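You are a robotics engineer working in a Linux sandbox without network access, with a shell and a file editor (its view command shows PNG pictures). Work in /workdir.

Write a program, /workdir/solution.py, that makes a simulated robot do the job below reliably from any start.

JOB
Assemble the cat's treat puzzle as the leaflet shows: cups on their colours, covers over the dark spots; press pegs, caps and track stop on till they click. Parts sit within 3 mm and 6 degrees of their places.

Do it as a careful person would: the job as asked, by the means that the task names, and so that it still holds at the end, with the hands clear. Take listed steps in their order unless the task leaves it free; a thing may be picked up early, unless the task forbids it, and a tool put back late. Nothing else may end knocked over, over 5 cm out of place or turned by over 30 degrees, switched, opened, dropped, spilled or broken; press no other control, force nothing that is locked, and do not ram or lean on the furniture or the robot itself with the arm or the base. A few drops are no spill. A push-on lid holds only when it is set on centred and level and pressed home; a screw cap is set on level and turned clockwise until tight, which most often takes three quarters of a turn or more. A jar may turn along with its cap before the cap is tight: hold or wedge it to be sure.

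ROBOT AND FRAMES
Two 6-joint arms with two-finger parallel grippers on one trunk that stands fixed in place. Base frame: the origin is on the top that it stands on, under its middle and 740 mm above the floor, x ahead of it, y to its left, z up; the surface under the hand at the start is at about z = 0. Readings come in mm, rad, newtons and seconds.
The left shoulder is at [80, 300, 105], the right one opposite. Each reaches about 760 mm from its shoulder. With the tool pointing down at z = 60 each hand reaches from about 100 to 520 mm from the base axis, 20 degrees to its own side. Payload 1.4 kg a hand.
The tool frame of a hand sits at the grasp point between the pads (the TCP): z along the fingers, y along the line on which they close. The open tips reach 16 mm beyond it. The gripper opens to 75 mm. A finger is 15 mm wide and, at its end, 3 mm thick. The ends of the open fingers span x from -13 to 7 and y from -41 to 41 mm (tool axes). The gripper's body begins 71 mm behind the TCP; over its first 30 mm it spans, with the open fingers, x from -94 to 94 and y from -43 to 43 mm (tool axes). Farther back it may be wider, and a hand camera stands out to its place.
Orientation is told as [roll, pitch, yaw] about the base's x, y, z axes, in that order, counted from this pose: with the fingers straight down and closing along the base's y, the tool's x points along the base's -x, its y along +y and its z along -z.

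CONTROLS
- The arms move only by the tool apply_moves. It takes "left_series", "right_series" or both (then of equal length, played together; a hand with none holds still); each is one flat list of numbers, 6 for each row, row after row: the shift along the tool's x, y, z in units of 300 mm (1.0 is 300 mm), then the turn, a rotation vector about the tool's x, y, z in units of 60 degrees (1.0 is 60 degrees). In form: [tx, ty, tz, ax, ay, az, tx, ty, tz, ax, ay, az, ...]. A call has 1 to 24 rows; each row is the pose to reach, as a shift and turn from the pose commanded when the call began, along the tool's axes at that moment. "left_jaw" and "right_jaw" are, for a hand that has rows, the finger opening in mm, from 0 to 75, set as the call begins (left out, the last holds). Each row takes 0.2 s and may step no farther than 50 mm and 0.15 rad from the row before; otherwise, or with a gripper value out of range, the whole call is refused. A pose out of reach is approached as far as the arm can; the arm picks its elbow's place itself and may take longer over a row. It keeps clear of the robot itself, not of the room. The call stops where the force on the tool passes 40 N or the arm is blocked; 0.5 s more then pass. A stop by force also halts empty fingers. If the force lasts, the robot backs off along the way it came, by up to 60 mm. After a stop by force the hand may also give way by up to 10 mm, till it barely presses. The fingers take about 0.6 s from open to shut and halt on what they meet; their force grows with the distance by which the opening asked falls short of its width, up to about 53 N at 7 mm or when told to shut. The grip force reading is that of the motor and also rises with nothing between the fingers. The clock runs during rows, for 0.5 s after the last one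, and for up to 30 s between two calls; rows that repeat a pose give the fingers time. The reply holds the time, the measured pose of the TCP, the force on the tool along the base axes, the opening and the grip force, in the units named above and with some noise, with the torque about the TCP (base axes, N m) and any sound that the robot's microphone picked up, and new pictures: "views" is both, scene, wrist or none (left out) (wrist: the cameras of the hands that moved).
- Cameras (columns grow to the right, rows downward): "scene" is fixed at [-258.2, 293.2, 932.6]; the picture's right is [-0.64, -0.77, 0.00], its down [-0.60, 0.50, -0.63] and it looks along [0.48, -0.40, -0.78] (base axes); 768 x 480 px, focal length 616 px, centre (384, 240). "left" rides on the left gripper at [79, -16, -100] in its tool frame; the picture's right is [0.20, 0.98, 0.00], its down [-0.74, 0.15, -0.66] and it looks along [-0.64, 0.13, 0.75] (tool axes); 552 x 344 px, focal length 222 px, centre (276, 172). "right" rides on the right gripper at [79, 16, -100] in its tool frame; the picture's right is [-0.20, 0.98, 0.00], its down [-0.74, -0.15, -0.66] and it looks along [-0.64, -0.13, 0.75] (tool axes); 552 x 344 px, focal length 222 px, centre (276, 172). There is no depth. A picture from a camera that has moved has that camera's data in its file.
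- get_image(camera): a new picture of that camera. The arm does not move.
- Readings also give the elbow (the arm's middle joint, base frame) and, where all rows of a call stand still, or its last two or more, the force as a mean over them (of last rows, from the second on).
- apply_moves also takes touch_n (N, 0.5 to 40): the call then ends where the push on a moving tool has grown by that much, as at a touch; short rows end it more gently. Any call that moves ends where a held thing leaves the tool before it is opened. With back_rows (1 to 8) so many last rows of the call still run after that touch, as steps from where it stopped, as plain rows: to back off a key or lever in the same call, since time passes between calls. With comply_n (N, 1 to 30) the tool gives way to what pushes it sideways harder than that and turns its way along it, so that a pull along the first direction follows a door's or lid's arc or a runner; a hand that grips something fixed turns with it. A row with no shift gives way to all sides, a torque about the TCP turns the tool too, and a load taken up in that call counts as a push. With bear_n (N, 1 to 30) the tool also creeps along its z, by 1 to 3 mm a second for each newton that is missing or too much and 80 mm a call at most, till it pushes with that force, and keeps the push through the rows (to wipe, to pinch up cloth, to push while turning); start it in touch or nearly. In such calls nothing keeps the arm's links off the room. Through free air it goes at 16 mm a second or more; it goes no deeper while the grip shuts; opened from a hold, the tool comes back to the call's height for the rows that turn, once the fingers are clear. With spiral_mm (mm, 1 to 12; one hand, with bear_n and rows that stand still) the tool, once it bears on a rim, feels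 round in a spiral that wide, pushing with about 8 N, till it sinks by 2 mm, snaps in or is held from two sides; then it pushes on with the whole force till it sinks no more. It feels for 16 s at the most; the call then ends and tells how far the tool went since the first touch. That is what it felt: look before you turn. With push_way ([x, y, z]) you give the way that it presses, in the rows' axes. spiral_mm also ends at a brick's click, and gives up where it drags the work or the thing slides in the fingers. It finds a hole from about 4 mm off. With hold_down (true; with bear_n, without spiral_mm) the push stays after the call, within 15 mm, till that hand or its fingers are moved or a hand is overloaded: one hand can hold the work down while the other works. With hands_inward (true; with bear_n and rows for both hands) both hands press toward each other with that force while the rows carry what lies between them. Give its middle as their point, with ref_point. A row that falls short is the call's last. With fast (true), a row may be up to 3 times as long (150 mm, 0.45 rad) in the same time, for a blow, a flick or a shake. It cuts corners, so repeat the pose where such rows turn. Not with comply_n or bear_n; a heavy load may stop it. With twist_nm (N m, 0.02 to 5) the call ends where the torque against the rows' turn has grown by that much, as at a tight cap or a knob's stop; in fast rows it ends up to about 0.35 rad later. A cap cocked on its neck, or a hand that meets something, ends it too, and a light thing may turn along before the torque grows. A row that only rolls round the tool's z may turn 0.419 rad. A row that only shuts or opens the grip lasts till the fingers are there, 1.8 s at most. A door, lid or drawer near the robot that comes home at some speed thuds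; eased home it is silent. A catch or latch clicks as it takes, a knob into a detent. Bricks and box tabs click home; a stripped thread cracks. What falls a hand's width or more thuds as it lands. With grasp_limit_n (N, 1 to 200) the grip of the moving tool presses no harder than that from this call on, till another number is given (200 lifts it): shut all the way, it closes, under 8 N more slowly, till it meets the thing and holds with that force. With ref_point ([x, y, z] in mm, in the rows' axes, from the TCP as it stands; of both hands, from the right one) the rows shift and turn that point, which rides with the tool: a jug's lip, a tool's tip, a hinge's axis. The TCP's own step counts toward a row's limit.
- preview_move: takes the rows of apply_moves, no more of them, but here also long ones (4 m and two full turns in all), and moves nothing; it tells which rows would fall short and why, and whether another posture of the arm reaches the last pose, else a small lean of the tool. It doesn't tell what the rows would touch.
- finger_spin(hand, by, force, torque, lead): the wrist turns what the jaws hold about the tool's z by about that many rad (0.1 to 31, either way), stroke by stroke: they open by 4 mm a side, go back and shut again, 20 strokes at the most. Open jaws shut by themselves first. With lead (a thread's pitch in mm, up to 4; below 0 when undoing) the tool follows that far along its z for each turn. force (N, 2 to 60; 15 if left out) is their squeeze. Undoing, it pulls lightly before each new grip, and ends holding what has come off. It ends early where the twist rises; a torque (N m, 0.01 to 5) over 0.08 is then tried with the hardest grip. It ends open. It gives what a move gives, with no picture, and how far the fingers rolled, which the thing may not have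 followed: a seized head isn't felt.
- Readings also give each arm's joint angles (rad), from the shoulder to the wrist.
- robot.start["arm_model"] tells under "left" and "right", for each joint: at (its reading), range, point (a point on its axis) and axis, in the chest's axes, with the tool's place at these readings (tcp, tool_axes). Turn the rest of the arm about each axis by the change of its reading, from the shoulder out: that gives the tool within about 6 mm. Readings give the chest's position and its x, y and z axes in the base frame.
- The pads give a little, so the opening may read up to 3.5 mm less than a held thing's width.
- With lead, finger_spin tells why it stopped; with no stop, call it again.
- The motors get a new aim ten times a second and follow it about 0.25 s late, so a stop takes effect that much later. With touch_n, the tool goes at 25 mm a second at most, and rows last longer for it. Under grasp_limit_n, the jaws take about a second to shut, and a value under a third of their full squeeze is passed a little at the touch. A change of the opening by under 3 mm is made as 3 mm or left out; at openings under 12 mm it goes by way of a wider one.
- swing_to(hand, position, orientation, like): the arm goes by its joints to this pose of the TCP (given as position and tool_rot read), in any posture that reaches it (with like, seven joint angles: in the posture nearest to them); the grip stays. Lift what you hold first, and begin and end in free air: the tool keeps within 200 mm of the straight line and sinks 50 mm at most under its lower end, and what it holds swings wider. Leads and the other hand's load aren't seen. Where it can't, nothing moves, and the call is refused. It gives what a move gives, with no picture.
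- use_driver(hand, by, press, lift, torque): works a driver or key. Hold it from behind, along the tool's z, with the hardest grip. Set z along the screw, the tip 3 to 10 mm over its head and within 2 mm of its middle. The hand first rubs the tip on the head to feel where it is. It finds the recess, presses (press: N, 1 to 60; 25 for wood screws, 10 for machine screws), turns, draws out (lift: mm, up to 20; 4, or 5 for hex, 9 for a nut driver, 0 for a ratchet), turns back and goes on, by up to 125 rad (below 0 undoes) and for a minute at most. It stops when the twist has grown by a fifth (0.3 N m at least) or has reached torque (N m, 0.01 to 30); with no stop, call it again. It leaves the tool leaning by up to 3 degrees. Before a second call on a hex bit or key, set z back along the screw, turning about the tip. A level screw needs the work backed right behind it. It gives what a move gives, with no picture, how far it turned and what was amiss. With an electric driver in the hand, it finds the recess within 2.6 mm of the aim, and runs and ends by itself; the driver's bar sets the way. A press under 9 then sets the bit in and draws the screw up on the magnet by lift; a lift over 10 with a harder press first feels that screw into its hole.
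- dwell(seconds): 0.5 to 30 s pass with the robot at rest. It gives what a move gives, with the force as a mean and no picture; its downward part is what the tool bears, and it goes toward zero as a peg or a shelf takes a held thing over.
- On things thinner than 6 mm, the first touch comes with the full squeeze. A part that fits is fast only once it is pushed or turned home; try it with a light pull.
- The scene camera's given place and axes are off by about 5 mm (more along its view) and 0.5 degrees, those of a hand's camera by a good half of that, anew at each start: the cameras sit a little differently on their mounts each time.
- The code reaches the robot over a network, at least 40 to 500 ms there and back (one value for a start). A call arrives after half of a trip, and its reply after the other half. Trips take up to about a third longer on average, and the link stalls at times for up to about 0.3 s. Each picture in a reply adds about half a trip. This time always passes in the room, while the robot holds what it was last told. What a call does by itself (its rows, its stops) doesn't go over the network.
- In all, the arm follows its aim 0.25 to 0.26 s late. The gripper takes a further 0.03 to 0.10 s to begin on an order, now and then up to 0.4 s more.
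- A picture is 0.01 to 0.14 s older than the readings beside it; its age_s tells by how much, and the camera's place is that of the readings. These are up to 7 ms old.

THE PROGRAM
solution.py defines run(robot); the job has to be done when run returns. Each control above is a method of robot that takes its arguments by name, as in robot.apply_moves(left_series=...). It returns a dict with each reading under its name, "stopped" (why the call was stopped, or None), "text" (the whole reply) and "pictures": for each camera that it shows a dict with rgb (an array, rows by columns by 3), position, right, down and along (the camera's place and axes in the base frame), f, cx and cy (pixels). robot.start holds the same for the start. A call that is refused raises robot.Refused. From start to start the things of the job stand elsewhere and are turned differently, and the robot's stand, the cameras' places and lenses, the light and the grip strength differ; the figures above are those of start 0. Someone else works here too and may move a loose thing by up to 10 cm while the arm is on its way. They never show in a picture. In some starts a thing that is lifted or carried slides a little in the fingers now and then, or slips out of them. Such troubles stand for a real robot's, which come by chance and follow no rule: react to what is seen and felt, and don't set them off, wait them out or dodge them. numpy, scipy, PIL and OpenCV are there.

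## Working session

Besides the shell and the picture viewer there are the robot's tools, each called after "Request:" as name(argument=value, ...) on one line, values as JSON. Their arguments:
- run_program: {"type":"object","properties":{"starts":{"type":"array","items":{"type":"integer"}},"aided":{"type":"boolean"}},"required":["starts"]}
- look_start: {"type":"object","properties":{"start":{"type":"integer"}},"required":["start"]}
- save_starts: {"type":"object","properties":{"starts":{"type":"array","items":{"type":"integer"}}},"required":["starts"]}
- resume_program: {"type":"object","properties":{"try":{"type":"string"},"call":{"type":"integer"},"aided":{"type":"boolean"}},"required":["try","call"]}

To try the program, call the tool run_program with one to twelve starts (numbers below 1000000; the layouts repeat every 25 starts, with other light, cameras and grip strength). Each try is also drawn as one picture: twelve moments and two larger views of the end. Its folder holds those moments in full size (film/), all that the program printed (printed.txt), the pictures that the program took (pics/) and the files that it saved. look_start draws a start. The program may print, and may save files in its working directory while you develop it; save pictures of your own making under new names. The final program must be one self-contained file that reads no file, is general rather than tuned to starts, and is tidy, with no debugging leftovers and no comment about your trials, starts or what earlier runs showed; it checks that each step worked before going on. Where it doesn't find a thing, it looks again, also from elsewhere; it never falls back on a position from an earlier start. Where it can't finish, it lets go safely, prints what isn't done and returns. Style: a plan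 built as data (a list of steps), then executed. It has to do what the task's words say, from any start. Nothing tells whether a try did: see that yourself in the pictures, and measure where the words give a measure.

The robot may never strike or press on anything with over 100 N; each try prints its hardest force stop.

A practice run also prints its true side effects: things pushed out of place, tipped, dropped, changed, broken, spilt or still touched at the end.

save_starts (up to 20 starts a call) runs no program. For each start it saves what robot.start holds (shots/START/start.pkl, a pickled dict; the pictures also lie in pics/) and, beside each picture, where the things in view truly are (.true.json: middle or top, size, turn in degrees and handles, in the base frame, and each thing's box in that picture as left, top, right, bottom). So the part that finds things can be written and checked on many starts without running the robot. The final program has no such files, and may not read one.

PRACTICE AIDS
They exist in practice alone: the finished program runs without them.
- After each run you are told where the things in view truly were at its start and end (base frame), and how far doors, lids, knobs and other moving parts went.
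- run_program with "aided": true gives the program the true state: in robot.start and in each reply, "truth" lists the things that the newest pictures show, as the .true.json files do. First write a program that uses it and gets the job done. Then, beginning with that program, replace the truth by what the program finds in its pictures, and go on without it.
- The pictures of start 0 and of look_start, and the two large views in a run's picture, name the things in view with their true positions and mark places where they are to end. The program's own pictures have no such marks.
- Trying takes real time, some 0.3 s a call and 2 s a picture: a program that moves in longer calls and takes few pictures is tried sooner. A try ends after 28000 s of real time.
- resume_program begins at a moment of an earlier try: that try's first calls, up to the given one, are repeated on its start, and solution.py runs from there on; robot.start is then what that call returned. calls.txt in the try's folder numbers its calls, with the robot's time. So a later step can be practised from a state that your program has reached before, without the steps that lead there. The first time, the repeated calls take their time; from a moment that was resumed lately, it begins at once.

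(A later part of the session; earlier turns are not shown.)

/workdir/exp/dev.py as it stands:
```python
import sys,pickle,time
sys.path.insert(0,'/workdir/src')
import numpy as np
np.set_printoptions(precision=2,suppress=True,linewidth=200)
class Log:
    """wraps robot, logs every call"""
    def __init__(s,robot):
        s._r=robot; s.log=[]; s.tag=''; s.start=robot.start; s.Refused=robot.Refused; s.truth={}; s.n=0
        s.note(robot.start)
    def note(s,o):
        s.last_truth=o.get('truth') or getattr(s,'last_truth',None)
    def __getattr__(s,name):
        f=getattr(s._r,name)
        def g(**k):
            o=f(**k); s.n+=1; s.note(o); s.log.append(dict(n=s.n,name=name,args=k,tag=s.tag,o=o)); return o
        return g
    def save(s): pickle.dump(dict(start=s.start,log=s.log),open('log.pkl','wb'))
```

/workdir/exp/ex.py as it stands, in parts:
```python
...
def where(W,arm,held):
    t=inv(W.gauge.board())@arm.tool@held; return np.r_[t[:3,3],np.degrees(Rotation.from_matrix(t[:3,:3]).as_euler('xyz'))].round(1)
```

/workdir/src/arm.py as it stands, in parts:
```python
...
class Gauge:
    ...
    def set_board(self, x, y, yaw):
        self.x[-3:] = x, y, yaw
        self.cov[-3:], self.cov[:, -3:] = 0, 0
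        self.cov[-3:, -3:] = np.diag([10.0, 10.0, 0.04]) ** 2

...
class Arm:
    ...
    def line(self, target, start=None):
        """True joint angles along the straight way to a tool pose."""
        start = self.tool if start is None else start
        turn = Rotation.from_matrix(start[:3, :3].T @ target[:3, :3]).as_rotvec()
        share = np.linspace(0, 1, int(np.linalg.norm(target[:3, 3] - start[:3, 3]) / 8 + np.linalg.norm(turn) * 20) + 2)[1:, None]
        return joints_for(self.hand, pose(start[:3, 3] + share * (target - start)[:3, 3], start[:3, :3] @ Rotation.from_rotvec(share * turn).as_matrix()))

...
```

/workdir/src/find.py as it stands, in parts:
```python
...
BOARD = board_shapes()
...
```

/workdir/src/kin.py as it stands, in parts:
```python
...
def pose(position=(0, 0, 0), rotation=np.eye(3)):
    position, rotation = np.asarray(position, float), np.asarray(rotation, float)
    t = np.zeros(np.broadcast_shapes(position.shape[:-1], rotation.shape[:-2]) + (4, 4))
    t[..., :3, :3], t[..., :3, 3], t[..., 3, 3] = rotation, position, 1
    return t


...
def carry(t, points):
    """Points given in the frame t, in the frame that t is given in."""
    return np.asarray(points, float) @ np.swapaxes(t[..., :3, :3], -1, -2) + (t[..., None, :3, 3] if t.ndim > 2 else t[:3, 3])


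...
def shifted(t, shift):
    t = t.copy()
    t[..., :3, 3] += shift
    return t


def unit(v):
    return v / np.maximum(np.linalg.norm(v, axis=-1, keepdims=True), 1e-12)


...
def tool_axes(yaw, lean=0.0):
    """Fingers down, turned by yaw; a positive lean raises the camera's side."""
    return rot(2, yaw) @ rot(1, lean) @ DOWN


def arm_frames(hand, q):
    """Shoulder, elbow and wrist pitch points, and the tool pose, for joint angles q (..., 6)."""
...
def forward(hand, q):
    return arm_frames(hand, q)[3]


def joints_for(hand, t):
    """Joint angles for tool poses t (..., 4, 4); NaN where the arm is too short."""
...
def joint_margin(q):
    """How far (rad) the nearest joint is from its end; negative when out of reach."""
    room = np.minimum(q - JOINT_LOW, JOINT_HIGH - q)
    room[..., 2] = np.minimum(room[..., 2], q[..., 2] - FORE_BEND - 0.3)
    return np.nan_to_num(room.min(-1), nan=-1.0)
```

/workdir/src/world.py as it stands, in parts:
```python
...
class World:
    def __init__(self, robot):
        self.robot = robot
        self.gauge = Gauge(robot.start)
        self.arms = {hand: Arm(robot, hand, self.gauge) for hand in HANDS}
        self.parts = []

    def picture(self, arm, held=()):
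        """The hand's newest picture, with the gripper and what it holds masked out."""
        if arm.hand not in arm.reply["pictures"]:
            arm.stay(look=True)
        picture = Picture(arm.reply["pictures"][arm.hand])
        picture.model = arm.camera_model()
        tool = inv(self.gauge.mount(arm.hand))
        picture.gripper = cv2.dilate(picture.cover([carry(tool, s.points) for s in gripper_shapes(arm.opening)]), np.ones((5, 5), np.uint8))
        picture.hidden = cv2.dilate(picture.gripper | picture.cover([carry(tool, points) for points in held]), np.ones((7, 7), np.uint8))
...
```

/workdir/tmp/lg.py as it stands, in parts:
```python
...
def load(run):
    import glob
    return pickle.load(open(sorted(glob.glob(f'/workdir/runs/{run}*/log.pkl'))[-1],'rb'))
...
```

```bash
cd /workdir/tmp; cat > selfc.py <<'EOF'
import sys,re,glob; sys.path.insert(0,'/workdir/exp')
from ex import *
from scipy.optimize import least_squares, minimize
D=[]
for f in sorted(glob.glob('/workdir/runs/011*/prev.pkl')):
    for hand,Q,t in pickle.load(open(f,'rb')):
        m=re.search(r'\(row (\d+): ([^;]*); short by ([\d.]+) mm and ([\d.]+) rad',t)
        if not m: D+=[(hand,Q[-1],0,f),(hand,Q[-3],0,f)]; continue
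        k=int(m.group(1))-1
        if 'body' in m.group(2) and float(m.group(4))<0.5 and k>6: D+=[(hand,Q[k],1,f),(hand,Q[k-1],0,f)]
print(len(D),sum(d[2] for d in D))
def seg(p,a,b):
    d=b-a; t=np.clip(((p-a)*d).sum(-1)/(d*d).sum(-1),0,1); return np.linalg.norm(p-a-t[...,None]*d,axis=-1)
F=[arm_frames(d[0],d[1]) for d in D]; S,E,K,T=[np.array([f[i] for f in F]) for i in range(4)]
sg=np.array([1 if d[0]=='left' else -1 for d in D]); Bs=np.c_[np.full(len(D),60.),300*sg,0*sg]; y=np.array([d[2] for d in D])
names=['tip','fing','body','back','cam','stalk','wrist','fore']
P0=dict(tipx=-3,tipy=38,tipz=8,tipr=8,fx=-25,fy=45,fz=-35,fr=25,bx=-44,by=25,bz=-85,br=45,b2z=-125,b2r=40,cx=79,cy=16,cz=-105,cr=25,sx=30,sz=-110,sr=20,wr=40,forer=30,
 baser=45,baseh=50,shr=45,upr=35,poler=40,polex=-50,footr=55,footh=20,plater=90)
def clear(p):
    c=lambda v:T[:,:3,3]+np.einsum('nij,nj->ni',T[:,:3,:3],np.broadcast_to(v,(len(T),3)))
    sp=[(c([p['tipx'],s*p['tipy'],p['tipz']]),p['tipr'],'tip') for s in(-1,1)]+[(c([p['fx'],s*p['fy'],p['fz']]),p['fr'],'fing') for s in(-1,1)]+[(c([p['bx'],s*p['by'],p['bz']]),p['br'],'body') for s in(-1,1)]
    sp+=[(c([-44,0,p['b2z']]),p['b2r'],'back'),(c(np.c_[np.full(len(T),p['cx']),-sg*p['cy'],np.full(len(T),p['cz'])]),p['cr'],'cam'),(c([p['sx'],0,p['sz']]),p['sr'],'stalk'),(c(-TCP_FROM_WRIST),p['wr'],'wrist'),(K,p['forer'],'knuckle')]
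    z=np.array([0,0,1.]); ob=[(Bs,Bs+z*p['baseh'],p['baser'],'base'),(S,S+z*.1,p['shr'],'sh'),(S,E,p['upr'],'up'),(0*Bs,0*Bs+[p['polex'],0,400],p['poler'],'pole'),(0*Bs,0*Bs+z*p['footh'],p['footr'],'foot')]
    return np.array([seg(q,a,b)-r-R for q,r,n in sp for a,b,R,m in ob]),[n+'-'+m for q,r,n in sp for a,b,R,m in ob]
keys=list(P0); x0=np.array([P0[k] for k in keys],float)
def res(x):
    c=clear(dict(zip(keys,x)))[0].min(0); return np.r_[np.maximum(0,np.where(y,c+.5,.5-c)),(x-x0)*.1]
f=least_squares(res,x0,loss='soft_l1',f_scale=2); p=dict(zip(keys,f.x)); print({k:round(float(v)) for k,v in p.items()})
c,N=clear(p); m=c.min(0); w=np.array(N)[c.argmin(0)]
for n in np.unique(w):
    k=w==n
    if (y[k]==1).any(): print(n,(y[k]==1).sum(),'hit: clearance pct50/90/100',np.percentile(m[k&(y==1)],[50,90,100]).round(0),' free min/5%',np.percentile(m[k&(y==0)],[0,5]).round(0) if (y[k]==0).any() else '')
for i in np.argsort(-m*y)[:12]: print(D[i][3][14:25],D[i][0],D[i][1],T[i,:3,3].round(0),w[i],m[i].round(0))
EOF
python3 selfc.py
```

```text
2988 823
{'tipx': -1, 'tipy': 36, 'tipz': 3, 'tipr': 12, 'fx': 1, 'fy': 64, 'fz': -59, 'fr': 13, 'bx': -71, 'by': 37, 'bz': -65, 'br': 37, 'b2z': -125, 'b2r': 40, 'cx': 85, 'cy': 21, 'cz': -115, 'cr': 22, 'sx': 21, 'sz': -85, 'sr': 13, 'wr': 40, 'forer': 66, 'baser': 77, 'baseh': 12, 'shr': 44, 'upr': 35, 'poler': 22, 'polex': -104, 'footr': 45, 'footh': 57, 'plater': 90}
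body-base 5 hit: clearance pct50/90/100 [-13.  12.  14.]  free min/5% [-29. -15.]
body-foot 32 hit: clearance pct50/90/100 [-3. 34. 93.]  free min/5% [-8.  1.]
body-pole 122 hit: clearance pct50/90/100 [-6.  4. 43.]  free min/5% [-8. -4.]
body-sh 54 hit: clearance pct50/90/100 [-10.  -3.   2.]  free min/5% [-6. -1.]
cam-base 1 hit: clearance pct50/90/100 [0. 0. 0.]  free min/5% [11. 12.]
cam-foot 5 hit: clearance pct50/90/100 [-8. 58. 83.]  free min/5% [-4.  1.]
cam-pole 85 hit: clearance pct50/90/100 [-6.  3. 85.]  free min/5% [-9. -4.]
cam-sh 30 hit: clearance pct50/90/100 [-6.  2. 12.]  free min/5% [-4.  2.]
cam-up 115 hit: clearance pct50/90/100 [-6.  4. 18.]  free min/5% [-7. -1.]
fing-base 3 hit: clearance pct50/90/100 [ 2. 18. 22.]  free min/5% [-21.  -4.]
fing-foot 11 hit: clearance pct50/90/100 [ -1.  78. 101.]  free min/5% [-9. -2.]
fing-pole 67 hit: clearance pct50/90/100 [-5.  3. 39.]  free min/5% [-13.  -5.]
fing-sh 118 hit: clearance pct50/90/100 [-7.  5. 18.]  free min/5% [-9. -1.]
fing-up 2 hit: clearance pct50/90/100 [-10.  -8.  -8.]  free min/5% [18. 47.]
knuckle-pole 17 hit: clearance pct50/90/100 [-5. 46. 64.]  free min/5% [-18. -17.]
stalk-pole 12 hit: clearance pct50/90/100 [-3. -0.  0.]  free min/5% [-1. -0.]
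stalk-sh 5 hit: clearance pct50/90/100 [-4.  4.  4.]  free min/5% [-2. -2.]
tip-base 24 hit: clearance pct50/90/100 [-8. 15. 36.]  free min/5% [-24.  -8.]
tip-foot 66 hit: clearance pct50/90/100 [-7.  2.  6.]  free min/5% [-10.  -4.]
tip-pole 14 hit: clearance pct50/90/100 [-3.  7. 11.]  free min/5% [-3.  0.]
tip-sh 35 hit: clearance pct50/90/100 [-5.  0.  3.]  free min/5% [1. 4.]
011_start11 right [1.32 0.79 1.18 1.03 0.63 1.76] [ 52. 209.  73.] fing-foot 101.0
011_start10 left [-1.45  0.84  0.85  1.45 -0.47  1.58] [  83. -167.   69.] body-foot 93.0
011_start0/ left [-1.48  0.8   0.95  1.31 -0.13 -1.96] [  44. -199.   70.] body-foot 92.0
011_start11 right [1.43 0.93 0.85 1.41 0.06 0.86] [ 79. 145.  31.] cam-pole 85.0
011_start1/ right [ 1.61  0.75  1.02  1.08  0.19 -0.62] [ 33. 188.  66.] cam-foot 83.0
011_start1/ right [ 1.51  0.83  1.07  1.4  -0.68  1.84] [159. 138.  31.] fing-foot 78.0
011_start0/ left [-1.68  0.62  1.25  0.98  0.41 -1.02] [  40. -174.   67.] knuckle-pole 64.0
011_start0/ left [-1.77  0.92  0.87  1.32 -0.05 -1.87] [ -90. -184.   33.] body-foot 62.0
011_start11 right [1.49 0.64 1.23 1.23 0.05 1.86] [ 47. 152.  64.] fing-foot 56.0
011_start1/ right [ 1.48  0.39  1.72  0.44  0.42 -0.54] [ 54. 164.  61.] fing-foot 51.0
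011_start0/ left [-1.91  0.81  0.93  1.37  0.13 -1.61] [-118. -139.   59.] knuckle-pole 50.0
011_start0/ left [-1.87  0.75  0.99  1.16 -0.24  0.85] [ -89. -157.   74.] knuckle-pole 43.0
```

```bash
cd /workdir/tmp; cat > selfc2.py <<'EOF'
exec(open('selfc.py').read().split("names=[")[0])
q=np.array([d[1] for d in D]); ok=(q[:,0]*-sg<1.25)|(np.hypot(*(T[:,:2,3]-Bs[:,:2]).T)<200)
S,E,K,T,sg,Bs,y,q=[a[ok] for a in (S,E,K,T,sg,Bs,y,q)]; D=[d for d,o in zip(D,ok) if o]; print(len(D))
P0=dict(by=50,bx0=8,bx1=-94,bz0=-65,bz1=-101,cx=85,cy=19,cz=-110,cr=20,sr=12,mr=33,wr=40,forer=35,
 baser=45,baseh=50,shr=45,shz=105,shout=20,upr=35,poler=22,polex=-100,footr=45,footh=57,plx=60,ply=60,plh=10,plc=0)
def clear(p):
    sp=[]
    for s in(-1,1):
        for z,n,f,o,_,_ in FINGER[[1,2,3,4,5,6]]:
            z=min(z,16); sp+=[((n,s*(37.5+o),z),0,'fing'),((f,s*(37.5+.8*o),z),0,'fing'),(((n+f)/2,s*(37.5+.9*o),z),0,'fing')]
        for x in np.linspace(p['bx0'],p['bx1'],4):
            for z in (p['bz0'],p['bz1']): sp+=[((x,s*p['by'],z),0,'body'),((x,s*p['by']/3,z),0,'body')]
    sp+=[((-44,0,-125),p['mr'],'mot'),((-44,0,-166),p['wr'],'wrist'),((p['cx'],p['cy'],p['cz']),p['cr'],'cam'),((p['cx']/2,p['cy']/2,p['cz']),p['sr'],'stalk')]
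    V=np.array([s[0] for s in sp],float); R=np.array([s[1] for s in sp]+[p['forer']]*3); N=[s[2] for s in sp]+['fore']*3
    V=V[None]*np.c_[0*sg+1,-sg,0*sg+1][:,None]; V=np.einsum('nij,nkj->nki',T[:,:3,:3],V)+T[:,None,:3,3]
    V=np.concatenate([V,np.stack([K,.7*K+.3*E,.4*K+.6*E],1)],1)
    z=np.array([0,0,1.]); S2=Bs+(S-Bs)*[p['shout']/20,p['shout']/20,p['shz']/105]
    ob=[(Bs,Bs+z*p['baseh'],p['baser'],'base'),(S2,S2+z*.1,p['shr'],'sh'),(S,E,p['upr'],'up'),(0*Bs,0*Bs+[p['polex'],0,400],p['poler'],'pole'),(0*Bs,0*Bs+z*p['footh'],p['footr'],'foot')]
    c=[seg(V,a[:,None],b[:,None])-R-r for a,b,r,m in ob]; c[2][:,-3:]=99
    d=np.abs(V-Bs[:,None]-[p['plc'],0,0])-[p['plx'],p['ply'],p['plh']]; c.append(np.linalg.norm(np.maximum(d,0),axis=-1)+np.minimum(d.max(-1),0)-R)
    return np.concatenate(c,1).T,[n+'-'+m for m in [o[3] for o in ob]+['plate'] for n in N]
exec('keys'+open('selfc.py').read().split("\nkeys")[1])
EOF
python3 selfc2.py
```

```text
2988 823
1870
{'by': 55, 'bx0': 10, 'bx1': -98, 'bz0': -67, 'bz1': -77, 'cx': 77, 'cy': 19, 'cz': -134, 'cr': 22, 'sr': 12, 'mr': 33, 'wr': 40, 'forer': 35, 'baser': 46, 'baseh': 50, 'shr': 46, 'shz': 101, 'shout': 22, 'upr': 47, 'poler': 30, 'polex': -97, 'footr': 50, 'footh': 69, 'plx': 37, 'ply': 110, 'plh': 57, 'plc': 0}
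body-plate 2 hit: clearance pct50/90/100 [-5. -1. -0.]  free min/5% [2. 4.]
body-pole 1 hit: clearance pct50/90/100 [-0. -0. -0.]  free min/5% [6. 8.]
body-sh 5 hit: clearance pct50/90/100 [-5. -1. -0.]  free min/5% [0. 3.]
body-up 10 hit: clearance pct50/90/100 [-8. -2. -0.]  free min/5% [2. 2.]
cam-sh 2 hit: clearance pct50/90/100 [-10.  -6.  -5.]  free min/5% [-8. -3.]
cam-up 136 hit: clearance pct50/90/100 [-5.  0.  5.]  free min/5% [-6.  1.]
fing-base 1 hit: clearance pct50/90/100 [-18. -18. -18.]  free min/5% [3. 3.]
fing-foot 4 hit: clearance pct50/90/100 [-4.  3.  4.]  free min/5% [-10.   6.]
fing-plate 74 hit: clearance pct50/90/100 [-4.  1.  5.]  free min/5% [-5.  1.]
fing-sh 80 hit: clearance pct50/90/100 [-7. -1.  3.]  free min/5% [-1.  2.]
fing-up 86 hit: clearance pct50/90/100 [-9. -1.  3.]  free min/5% [-3.  1.]
011_start11 right [ 2.13 -0.91  2.47  1.18  0.51 -0.88] [ -48. -224.  102.] cam-up 5.0
011_start0/ left [ 1.71 -0.9   2.41  1.3  -0.22  0.65] [ 55. 401. 105.] cam-up 5.0
011_start1/ right [-1.24 -0.43  2.59  1.13  0.53 -1.88] [ 146. -405.   22.] fing-plate 5.0
011_start1/ right [ 1.05 -0.16  2.31  1.27 -0.11 -0.35] [ 144. -221.   64.] cam-up 4.0
011_start1/ right [1.39 0.33 1.97 1.3  0.04 0.06] [  84. -120.   40.] fing-foot 4.0
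011_start1/ right [ 1.28 -0.27  2.42  1.18  0.05  0.21] [  73. -199.   49.] fing-plate 4.0
011_start11 right [ 1.04 -0.39  2.45  1.11 -0.03 -0.55] [ 145. -211.   49.] fing-plate 3.0
011_start11 right [-0.3  -0.8   2.55  0.97 -0.15  0.38] [ 194. -351.   67.] cam-up 3.0
011_start11 right [-0.11 -0.63  2.45  1.34 -0.31 -1.3 ] [ 152. -402.   98.] fing-up 3.0
011_start10 left [ 1.62 -0.37  2.4   1.06  0.    0.42] [ 35. 443.  55.] cam-up 3.0
011_start10 left [-0.63 -0.5   2.5   1.23 -0.29  1.99] [166. 212.  43.] fing-sh 3.0
011_start10 left [-0.24 -0.75  2.35  1.05 -0.07  0.15] [217. 256. 120.] cam-up 3.0
```

```bash
cd /workdir/tmp; sed -i 's/ok=(q\[:,0\]\*-sg<1.25)|.*/ok=(T[:,1,3]*sg>-60)\&(T[:,0,3]>-30)/' selfc2.py
sed -i "s/plh=10,plc=0/plh=60,plc=0,plt=1.0,poley=0,pole0=0,upx=0,upz=0/; s/d=np.abs(V-Bs\[:,None\]-\[p\['plc'\],0,0\])-\[p\['plx'\],p\['ply'\],p\['plh'\]\];/d=np.abs(V-Bs[:,None]-[p['plc'],0,0])-[p['plx'],p['ply'],p['plh']]; d[...,1]+=V[...,2]*p['plt'];/; s/(0\*Bs,0\*Bs+\[p\['polex'\],0,400\]/(0*Bs+[p['pole0'],0,0],0*Bs+[p['polex'],p['poley'],400]/; s/(x-x0)\*.1/(x-x0)*.1/" selfc2.py; python3 selfc2.py
```

```text
2988 823
2537
{'by': 60, 'bx0': 1, 'bx1': -93, 'bz0': -54, 'bz1': -78, 'cx': 87, 'cy': 18, 'cz': -100, 'cr': 10, 'sr': 0, 'mr': 33, 'wr': 38, 'forer': 35, 'baser': 95, 'baseh': -1, 'shr': 62, 'shz': 96, 'shout': 8, 'upr': 36, 'poler': 25, 'polex': -115, 'footr': 41, 'footh': 66, 'plx': 60, 'ply': 60, 'plh': 60, 'plc': 0, 'plt': 1, 'poley': 0, 'pole0': 28, 'upx': 0, 'upz': 0}
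body-base 4 hit: clearance pct50/90/100 [-9.  7.  9.]  free min/5% [-33. -20.]
body-foot 7 hit: clearance pct50/90/100 [-5. 10. 19.]  free min/5% [ 4. 11.]
body-pole 103 hit: clearance pct50/90/100 [-4.  1.  5.]  free min/5% [-5. -0.]
body-sh 26 hit: clearance pct50/90/100 [-7. -1. -0.]  free min/5% [-3.  0.]
cam-base 2 hit: clearance pct50/90/100 [0. 1. 1.]  free min/5% [ 7. 12.]
cam-pole 54 hit: clearance pct50/90/100 [-6. -1.  3.]  free min/5% [-2. -1.]
cam-sh 49 hit: clearance pct50/90/100 [-6.  2.  9.]  free min/5% [-3.  2.]
cam-up 67 hit: clearance pct50/90/100 [-5.  3. 14.]  free min/5% [-3. -1.]
fing-base 66 hit: clearance pct50/90/100 [-8. 10. 22.]  free min/5% [-38. -11.]
fing-foot 54 hit: clearance pct50/90/100 [-7.  3. 12.]  free min/5% [-6. -2.]
fing-pole 92 hit: clearance pct50/90/100 [-6. -1.  2.]  free min/5% [-3. -0.]
fing-sh 160 hit: clearance pct50/90/100 [-9.  4. 18.]  free min/5% [-5. -0.]
stalk-pole 13 hit: clearance pct50/90/100 [-5.  0.  4.]  free min/5% [-2. -2.]
stalk-sh 1 hit: clearance pct50/90/100 [-8. -8. -8.]  free min/5% 
011_start11 right [-1.87 -0.05  2.25  1.26  0.21  0.45] [  72. -441.   64.] fing-base 22.0
011_start1/ right [ 1.59 -0.13  2.32  1.18  0.05  0.19] [  42. -178.   49.] fing-base 20.0
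011_start11 right [1.44 0.02 2.19 1.34 0.14 0.24] [  42. -172.   70.] body-foot 19.0
011_start0/ left [-1.52 -0.23  2.33  1.24 -0.22 -0.69] [  3. 173.  71.] fing-base 19.0
011_start10 left [ 1.36 -0.21  2.55  0.93  0.28  1.13] [  6. 450.  18.] fing-base 19.0
011_start10 left [-1.41 -0.33  2.51  1.04 -0.22 -1.13] [  8. 156.  38.] fing-sh 18.0
011_start10 left [-1.11 -0.41  2.38  1.16 -0.   -0.94] [ 91. 158.  67.] fing-sh 18.0
011_start1/ right [-1.5  -0.43  2.45  1.14 -0.04 -1.3 ] [  21. -446.   55.] fing-sh 18.0
011_start11 right [-1.72  0.01  2.23  1.27 -0.15 -0.36] [   1. -419.   58.] fing-base 17.0
011_start0/ left [-1.16 -0.39  2.39  1.16 -0.09 -0.79] [ 72. 160.  67.] fing-sh 17.0
011_start11 right [ 1.67 -0.49  2.45  1.09  0.1  -1.24] [  69. -146.   57.] fing-sh 17.0
011_start1/ right [ 1.12 -0.43  2.37  1.2  -0.02 -0.46] [ 134. -201.   73.] cam-up 14.0
```

```bash
cd /workdir/tmp; sed -i "s/plx=60,ply=60,plh=60,plc=0,plt=1.0,poley=0,pole0=0/plx=40,ply=105,plh=57,plc=0,plt=0.0,poley=0,pole0=28/; s/baser=45,baseh=50/baser=20,baseh=50/; s/cx=85,cy=19,cz=-110,cr=20/cx=82,cy=19,cz=-110,cr=18/; s/polex=-100/polex=-115/; s/upr=35/upr=44/" selfc2.py; python3 selfc2.py
```

```text
2988 823
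2537
{'by': 53, 'bx0': 4, 'bx1': -94, 'bz0': -64, 'bz1': -79, 'cx': 86, 'cy': 21, 'cz': -116, 'cr': 12, 'sr': 2, 'mr': 33, 'wr': 37, 'forer': 35, 'baser': 20, 'baseh': 50, 'shr': 64, 'shz': 100, 'shout': 4, 'upr': 42, 'poler': 25, 'polex': -112, 'footr': 43, 'footh': 62, 'plx': 39, 'ply': 94, 'plh': 57, 'plc': 2, 'plt': 0, 'poley': 0, 'pole0': 28, 'upx': 0, 'upz': 0}
body-plate 2 hit: clearance pct50/90/100 [-5. -1.  0.]  free min/5% [0. 1.]
body-pole 53 hit: clearance pct50/90/100 [-4.  1.  5.]  free min/5% [-6. -2.]
body-sh 6 hit: clearance pct50/90/100 [-5.  1.  2.]  free min/5% [-0. -0.]
cam-plate 1 hit: clearance pct50/90/100 [-1. -1. -1.]  free min/5% [ 9. 12.]
cam-pole 53 hit: clearance pct50/90/100 [-6. -1.  2.]  free min/5% [-2.  0.]
cam-sh 27 hit: clearance pct50/90/100 [-6.  0.  2.]  free min/5% [-1.  4.]
cam-up 88 hit: clearance pct50/90/100 [-5.  2.  6.]  free min/5% [-5. -0.]
fing-foot 52 hit: clearance pct50/90/100 [-6.  3. 11.]  free min/5% [-7. -1.]
fing-plate 80 hit: clearance pct50/90/100 [-5.  1.  5.]  free min/5% [-5.  1.]
fing-pole 152 hit: clearance pct50/90/100 [-6.  0.  3.]  free min/5% [-3. -1.]
fing-sh 172 hit: clearance pct50/90/100 [-8. -1.  7.]  free min/5% [-4.  1.]
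stalk-pole 12 hit: clearance pct50/90/100 [-4.  1.  5.]  free min/5% [-6. -5.]
011_start1/ right [1.39 0.33 1.97 1.3  0.04 0.06] [  84. -120.   40.] fing-foot 11.0
011_start10 left [-1.25  0.05  2.25  0.81 -0.39 -1.57] [44. 17. 40.] fing-foot 11.0
011_start0/ left [ 1.71 -0.9   2.41  1.3  -0.22  0.65] [ 55. 401. 105.] fing-sh 7.0
011_start10 left [ 1.62 -0.37  2.4   1.06  0.    0.42] [ 35. 443.  55.] cam-up 6.0
011_start1/ right [ 1.49  0.22  1.88  0.94 -0.08  0.64] [73. 10. 46.] fing-foot 6.0
011_start0/ left [-1.26  0.35  1.84  1.28 -0.26 -0.51] [71. 57. 54.] fing-foot 6.0
011_start0/ left [-1.81 -0.14  2.24  1.11  0.07  0.62] [ 56. 124.  59.] body-pole 5.0
011_start10 left [-1.7   0.35  1.66  0.98  0.02 -0.12] [ 11. -49.  58.] stalk-pole 5.0
011_start1/ right [-2.31 -0.08  2.36  1.29  0.13  0.2 ] [  24. -384.   55.] fing-plate 5.0
011_start10 left [-0.24 -0.75  2.35  1.05 -0.07  0.15] [217. 256. 120.] cam-up 4.0
011_start11 right [ 0.59 -0.95  2.4   1.18 -0.09  0.19] [ 165. -239.  116.] cam-up 4.0
011_start1/ right [ 0.13 -0.78  2.36  1.02  0.11 -0.19] [ 225. -267.  122.] cam-up 4.0
```

```bash
cd /workdir/tmp; cat > lay.py <<'EOF'
import json,pickle,numpy as np,sys
from PIL import Image,ImageDraw
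def things(s):
    out={}
    for ss in (s,s+25):
        for c in ('scene','left','right'):
            try: T=json.load(open(f'/workdir/shots/{ss}/pics/000_{c}.true.json'))['things']
            except: continue
            for t in T: out[(t['name'],tuple(t['centre'][:2]))]=t
    return list(out.values())
if __name__=='__main__':
  W=Image.new('RGB',(5*400,5*230),'white'); D=ImageDraw.Draw(W)
  col=dict(red='red',yellow='gold',green='green',blue='blue',teal='teal',swivel='purple',track='black',pivot='gray',orange='orange')
  for s in range(25):
    ox,oy=(s%5)*400+200,(s//5)*230+185; f=lambda x,y:(ox-y*.2,oy-x*.2); T=things(s); d=pickle.load(open(f'/workdir/shots/{s}/start.pkl','rb'))
    D.rectangle([ox-199,oy-184,ox+199,oy+44],outline='lightgray'); D.text((ox-195,oy-180),f'{s} n={len(T)-1}',fill='black')
    for p in [(60,300),(60,-300),(0,0)]: x,y=f(*p); D.ellipse([x-9,y-9,x+9,y+9],outline='black')
    for h in('left','right'): x,y=f(*d[h+'_position'][:2]); D.line([x-5,y,x+5,y],fill='magenta'); D.line([x,y-5,x,y+5],fill='magenta')
    for t in T:
        c=t['centre']
        if 'board' in t['name']:
            a=np.radians(t['yaw']); R=np.array([[np.cos(a),-np.sin(a)],[np.sin(a),np.cos(a)]]); D.polygon([f(*(c[:2]+R@np.array(v))) for v in[(-180,-100),(180,-100),(180,100),(-180,100)]],outline='brown'); x,y=f(*(c[:2]+R@np.array([122,32]))); D.ellipse([x-8,y-8,x+8,y+8],outline='orange')
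        else: x,y=f(*c[:2]); r=t['size'][0]*.1+1; D.ellipse([x-r,y-r,x+r,y+r],fill=col.get(t['name'].split()[0],'pink'))
  W.save('a.png')
EOF
python3 lay.py
```

```text
(no output)
```

View /workdir/tmp/a.png

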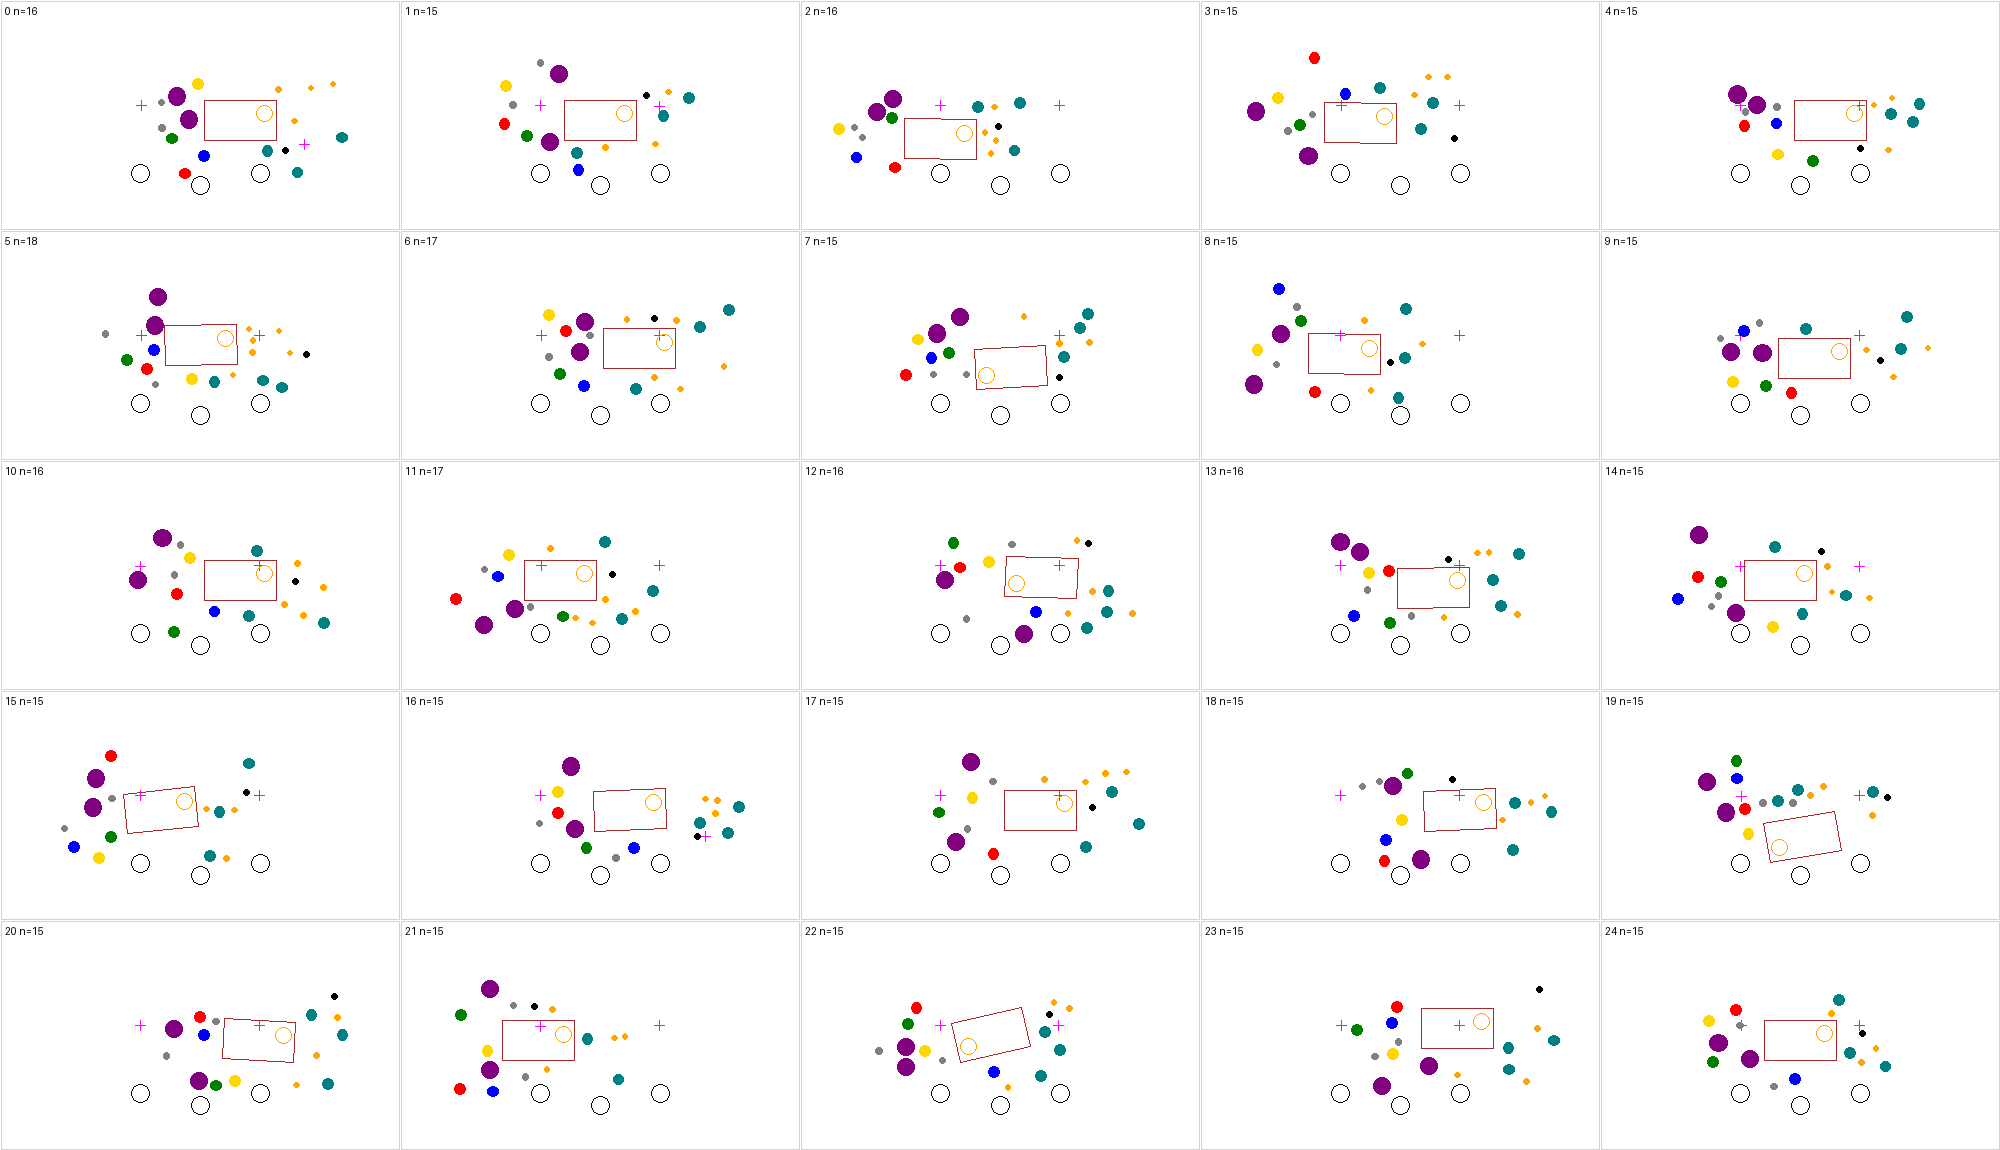

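```bash
cd /workdir
cat > src/room.py <<'EOF'
from world import *

# ---------------------------------------------------------------- keeping clear of things
PARKED = np.array([0.0, -0.35, 1.25, 1.2, 0.0, 0.0])
SPREAD = np.array([2.0, 8.0, 22.0, 42.0, 60.0])  # how far the height map is widened for each size of ball


def hand_balls(hand, opening, held=()):
    """The hand and what it holds as balls in the tool's frame: x, y, z, radius, size class."""
    balls = []
    for z, near, far, outer in [(16, 4.5, -4.5, 2.7), (10, 5.4, -9.7, 3.7), (4, 5.6, -14.7, 4.8), (-8, 4.7, -25.8, 7.2),
                                (-19, 4.8, -37, 11.4), (-31, 4.9, -50, 16), (-46, 4.5, -70, 23), (-61, 3.9, -92, 26)]:
        for x in np.linspace(near, far, 2 + int((near - far) / 17)):
            balls += [(x, side * (opening / 2 + outer), z, 0 if z > 0 else 2, 0 if z > 0 else 1) for side in (-1, 1)]
    balls += [(x, y, -82, 19, 2) for x in (-78, -44, -12) for y in (-36, 0, 36)]
    side = -1 if hand == "left" else 1
    balls += [(84, 19 * side, -111, 19, 2), (40, 10 * side, -112, 12, 2), (-44, 0, -128, 34, 3), (-44, 0, -166, 38, 3)]
    for points in held:
        balls += [(*points[k], 0, 1) for k in np.unique((points @ np.r_[np.eye(3), block(*[(-1, 1)] * 3), -np.eye(3)].T).argmax(0))]
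    return np.array(balls)


def from_segment(points, a, b):
    along = b - a
    share = np.clip(((points - a) * along).sum(-1) / ((along * along).sum(-1) + 1e-9), 0, 1)
    return np.linalg.norm(points - a - share[..., None] * along, axis=-1)


class Room:
    """A height map of the table with all that stands on it, but for one part."""

    CELL, LOW, SIZE = 2.0, np.array([-300.0, -1100.0]), (560, 1100)

    def __init__(self, world, without=None):
        self.world = world
        board = world.gauge.board()
        bodies = [carry(board, s.points) for s in BOARD] + world.leaflet_bodies()
        bodies += [lathe([(55, 0), (55, 20)]), lathe([(40, 0), (40, 100)])]
        for x, y in ARM_BASE.values():
            bodies += [block((x - 100, x + 100), (y - 100, y + 100), (0, 3)), block((x - 39, x + 43), (y - 96, y + 96), (0, 60))]
        for part in world.parts:
            if part is not without:
                bodies += [carry(board @ part.t if part.mounted else part.t, s.points) for s in part.shapes]
        heights = np.full(self.SIZE, 255, np.uint8)
        self.paint(heights, block((-260, 745), (min(board[1, 3] - 740, -420), max(board[1, 3] + 740, 420)), (0,)))
        for points in sorted(bodies, key=lambda p: p[:, 2].max()):
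            self.paint(heights, points)
        discs = [cv2.getStructuringElement(cv2.MORPH_ELLIPSE, (int(2 * r / self.CELL) + 1,) * 2) for r in SPREAD]
        self.maps = np.array([cv2.dilate(heights, disc) for disc in discs]).astype(np.int16)
        self.maps[self.maps == 255] = 2000

    def paint(self, heights, points):
        corners = cv2.convexHull(np.round((points[:, :2] - self.LOW)[:, ::-1] / self.CELL).astype(np.int32))
        cv2.fillConvexPoly(heights, corners, int(np.clip(np.round(points[:, 2].max()), 0, 255)))

    def height(self, points, size):
        cells = np.clip(np.round((points[..., :2] - self.LOW) / self.CELL).astype(int), 0, np.array(self.SIZE) - 1)
        return self.maps[size, cells[..., 0], cells[..., 1]]

    def clearance(self, hand, q, balls):
        """For postures q (n, 6): the height above things straight below, the same for things nearby, and the gap to the robot."""
        shoulder, elbow, knuckle, tool = arm_frames(hand, q)
        wrist = tool[:, :3, 3] - tool[:, :3, :3] @ TCP_FROM_WRIST
        outward = np.cross(np.cross((0, 0, 1), unit(shoulder - np.r_[ARM_BASE[hand], 105])), unit(wrist - knuckle))
        links = np.stack([wrist - 58 * outward, knuckle, 0.7 * knuckle + 0.3 * elbow, 0.35 * knuckle + 0.65 * elbow, elbow], 1)
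        points = np.concatenate([carry(tool, balls[:, :3]), links], 1).astype(np.float32)
        radii, sizes = np.r_[balls[:, 3], [40] * 5], np.r_[balls[:, 4], [3] * 5].astype(int)
        bottoms = points[..., 2] - radii
        near = self.height(points, sizes + 1)
        other = self.world.arms[HANDS[1 - HANDS.index(hand)]]
        joints = list(arm_frames(other.hand, other.q)[:3]) + [other.tool[:3, 3]]
        rods = [(np.array([28.0, 0, 0]), np.array([-112.0, 0, 400]), 25)] + [(a, b, 75) for a, b in zip(joints, joints[1:])]
        gap = np.full(len(q), 60.0)
        for a, b, radius in rods:
            close = from_segment(points[:, -7:], a, b).min(1) < radius + 260
            gap[close] = np.minimum(gap[close], (from_segment(points[close], a, b) - radii).min(1) - radius)
        close = from_segment(tool[:, :3, 3], shoulder, elbow) < 290
        own = np.minimum(from_segment(points[close, :-4], shoulder[close, None], elbow[close, None]) - 42,
                         np.linalg.norm(points[close, :-4] - np.r_[ARM_BASE[hand], 100], axis=-1) - 66)
        gap[close] = np.minimum(gap[close], (own - radii[:-4]).min(1))
        return (bottoms - self.height(points, sizes)).min(1), np.where((near > 3) | (sizes > 0), bottoms - near, 99).min(1), gap

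    def posture_costs(self, hand, tools, balls, rise=40):
        """The cost of working at each tool pose and coming down onto it from above; infinite where that can't be done."""
        low, high = joints_for(hand, tools), joints_for(hand, shifted(tools, (0, 0, rise)))
        margin = np.minimum(joint_margin(low), joint_margin(high))
        costs = np.full(len(tools), np.inf)
        can = np.flatnonzero((margin > 0.05) & (np.abs(high - low).max(-1, initial=0, where=margin[:, None] > 0) < 0.7))
        if len(can):
            below, nearby, gap = self.clearance(hand, low[can], balls)
            gap = np.minimum(gap, self.clearance(hand, high[can], balls[::3])[2])
            cost = 3 * ramp(margin[can], 0.2, 0.05) + 3 * ramp(nearby, 6, -10) + 5 * ramp(gap, 22, 5)
            costs[can] = np.where((below > -0.5) & (gap > 5), cost, np.inf)
        return costs

    def route(self, hand, start, goal, balls):
        """A joint path from start to goal that keeps clear, as low and short as it can be; None if there is none."""
        def raised(q, by):
            up = joints_for(hand, shifted(forward(hand, q), (0, 0, by)))
            return np.clip(up, JOINT_LOW + 0.05, JOINT_HIGH - 0.05) if np.isfinite(up).all() else q - (0, by / 600, 0, 0, 0, 0)

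        ways = [[raised(start, a), raised(goal, b)] for a, b in ((0, 0), (25, 25), (50, 10), (10, 50), (55, 55), (90, 90), (140, 140), (200, 200))]
        for lean, elbow in ((0.1, 1.4), (-0.2, 1.3), (0.5, 0.9)):
            high = [np.array([q[0], lean, elbow, 1.3, 0, q[5]]) for q in (start, goal)]
            ways += [[raised(start, by), *vias, raised(goal, by)] for by in (10, 70) for vias in (high, [np.mean(high, 0)])]
        best = (np.inf, None)
        for way in ways:
            stops = [start, *way, goal]
            path = np.concatenate([np.linspace(a, b, 2 + int((np.abs(b - a) * (1, 1, 1, 0.6, 0.5, 0.3)).max() / 0.025))[1:] for a, b in zip(stops, stops[1:])])
            if len(path) < best[0]:
                below, nearby, gap = self.clearance(hand, path, balls)
                cost = len(path) + (8 * ramp(nearby, 16, -5) + 12 * ramp(below, 16, 0) + 4 * ramp(gap, 25, 5)).sum()
                if below.min() > min(1, below[0] - 1) and gap.min() > min(4, gap[0] - 1) and cost < best[0]:
                    best = (cost, path)
        return best[1]
EOF
python3 - <<'EOF'
import re
s=open('/workdir/src/world.py').read()
s=s.replace('''        self.parts = []

''','''        self.parts = []
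        self.leaflet = None

    def leaflet_bodies(self):
        """The leaning leaflet as steps, with a margin."""
        if self.leaflet is None:
            return []
        return [carry(self.leaflet, block((z * 0.53 - 22, 200), (-222, 222), (z + 10,))) for z in range(0, 270, 10)]

''')
open('/workdir/src/world.py','w').write(s)
EOF
cd tmp; python3 - <<'EOF'
import sys; sys.path.insert(0,'/workdir/src')
from room import *
import pickle,time
class R: start=pickle.load(open('/workdir/shots/0/start.pkl','rb'))
W=World(R); W.gauge.set_board(325,-200,-np.pi/2); W.leaflet=pose((540,-200,0))
W.arms['left'].read=PARKED
t=time.time(); room=Room(W); print(time.time()-t)
print(arm_frames('left',PARKED))
q=np.array([0,.3,1.5,1.3,0,0.]); s,e,k,T=arm_frames('right',q[None]); w=T[:,:3,3]-T[:,:3,:3]@TCP_FROM_WRIST
print(np.cross(np.cross((0,0,1),unit(s-np.r_[60,-300,105])),unit(w-k)))
ys=deg(np.arange(0,360,15))
for lean in (-53,-45,-30,0,15,37,45):
    Rr=tool_axes(ys,deg(lean)); 
    print(lean,end=': ')
    for r in (100,150,200,250,300,350,400,450,500,550,600,650):
        c=room.posture_costs('right',pose(np.array([60,-300-r,24.])-Rr@np.array([0,0,11.]),Rr),hand_balls('right',34)); print(r,np.isfinite(c).sum(),end=' | ')
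    print()
t=time.time(); p=room.route('right',joints_for('right',pose((200,-600,60),DOWN)),joints_for('right',pose((300,-100,100),DOWN)),hand_balls('right',34)); print(time.time()-t,len(p),forward('right',p)[::4,:3,3].round())
EOF
```

```text
0.1922922134399414
(array([ 80., 300., 105.]), array([-10.52502117, 300.        , 352.99439619]), array([144.08771695, 300.        , 552.2929632 ]), array([[ -0.5048461 ,   0.        ,   0.86320937, 329.30369916],
       [  0.        ,   1.        ,   0.        , 300.        ],
       [ -0.86320937,   0.        ,  -0.5048461 , 392.99723213],
       [  0.        ,   0.        ,   0.        ,   1.        ]]))
[[-0.99913515  0.         -0.04158066]]
-53: 100 0 | 150 0 | 200 5 | 250 8 | 300 11 | 350 11 | 400 11 | 450 11 | 500 11 | 550 9 | 600 7 | 650 0 | 
-45: 100 0 | 150 0 | 200 7 | 250 8 | 300 13 | 350 13 | 400 13 | 450 11 | 500 11 | 550 9 | 600 3 | 650 0 | 
-30: 100 0 | 150 9 | 200 11 | 250 13 | 300 13 | 350 13 | 400 13 | 450 13 | 500 11 | 550 5 | 600 0 | 650 0 | 
0: 100 0 | 150 14 | 200 17 | 250 17 | 300 17 | 350 17 | 400 17 | 450 8 | 500 0 | 550 0 | 600 0 | 650 0 | 
15: 100 0 | 150 14 | 200 19 | 250 17 | 300 17 | 350 12 | 400 8 | 450 6 | 500 4 | 550 0 | 600 0 | 650 0 | 
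37: 100 0 | 150 10 | 200 10 | 250 12 | 300 10 | 350 6 | 400 6 | 450 4 | 500 4 | 550 2 | 600 0 | 650 0 | 
45: 100 0 | 150 6 | 200 8 | 250 10 | 300 8 | 350 6 | 400 6 | 450 4 | 500 4 | 550 2 | 600 0 | 650 0 | 
0.02950263023376465 68 [[ 200. -600.   60.]
 [ 229. -580.   62.]
 [ 255. -558.   65.]
 [ 279. -533.   67.]
 [ 301. -505.   70.]
 [ 320. -476.   72.]
 [ 335. -445.   74.]
 [ 348. -413.   77.]
 [ 357. -379.   79.]
 [ 363. -345.   82.]
 [ 366. -311.   84.]
 [ 365. -276.   87.]
 [ 360. -242.   89.]
 [ 352. -208.   91.]
 [ 341. -175.   94.]
 [ 327. -144.   96.]
 [ 310. -114.   99.]]
```

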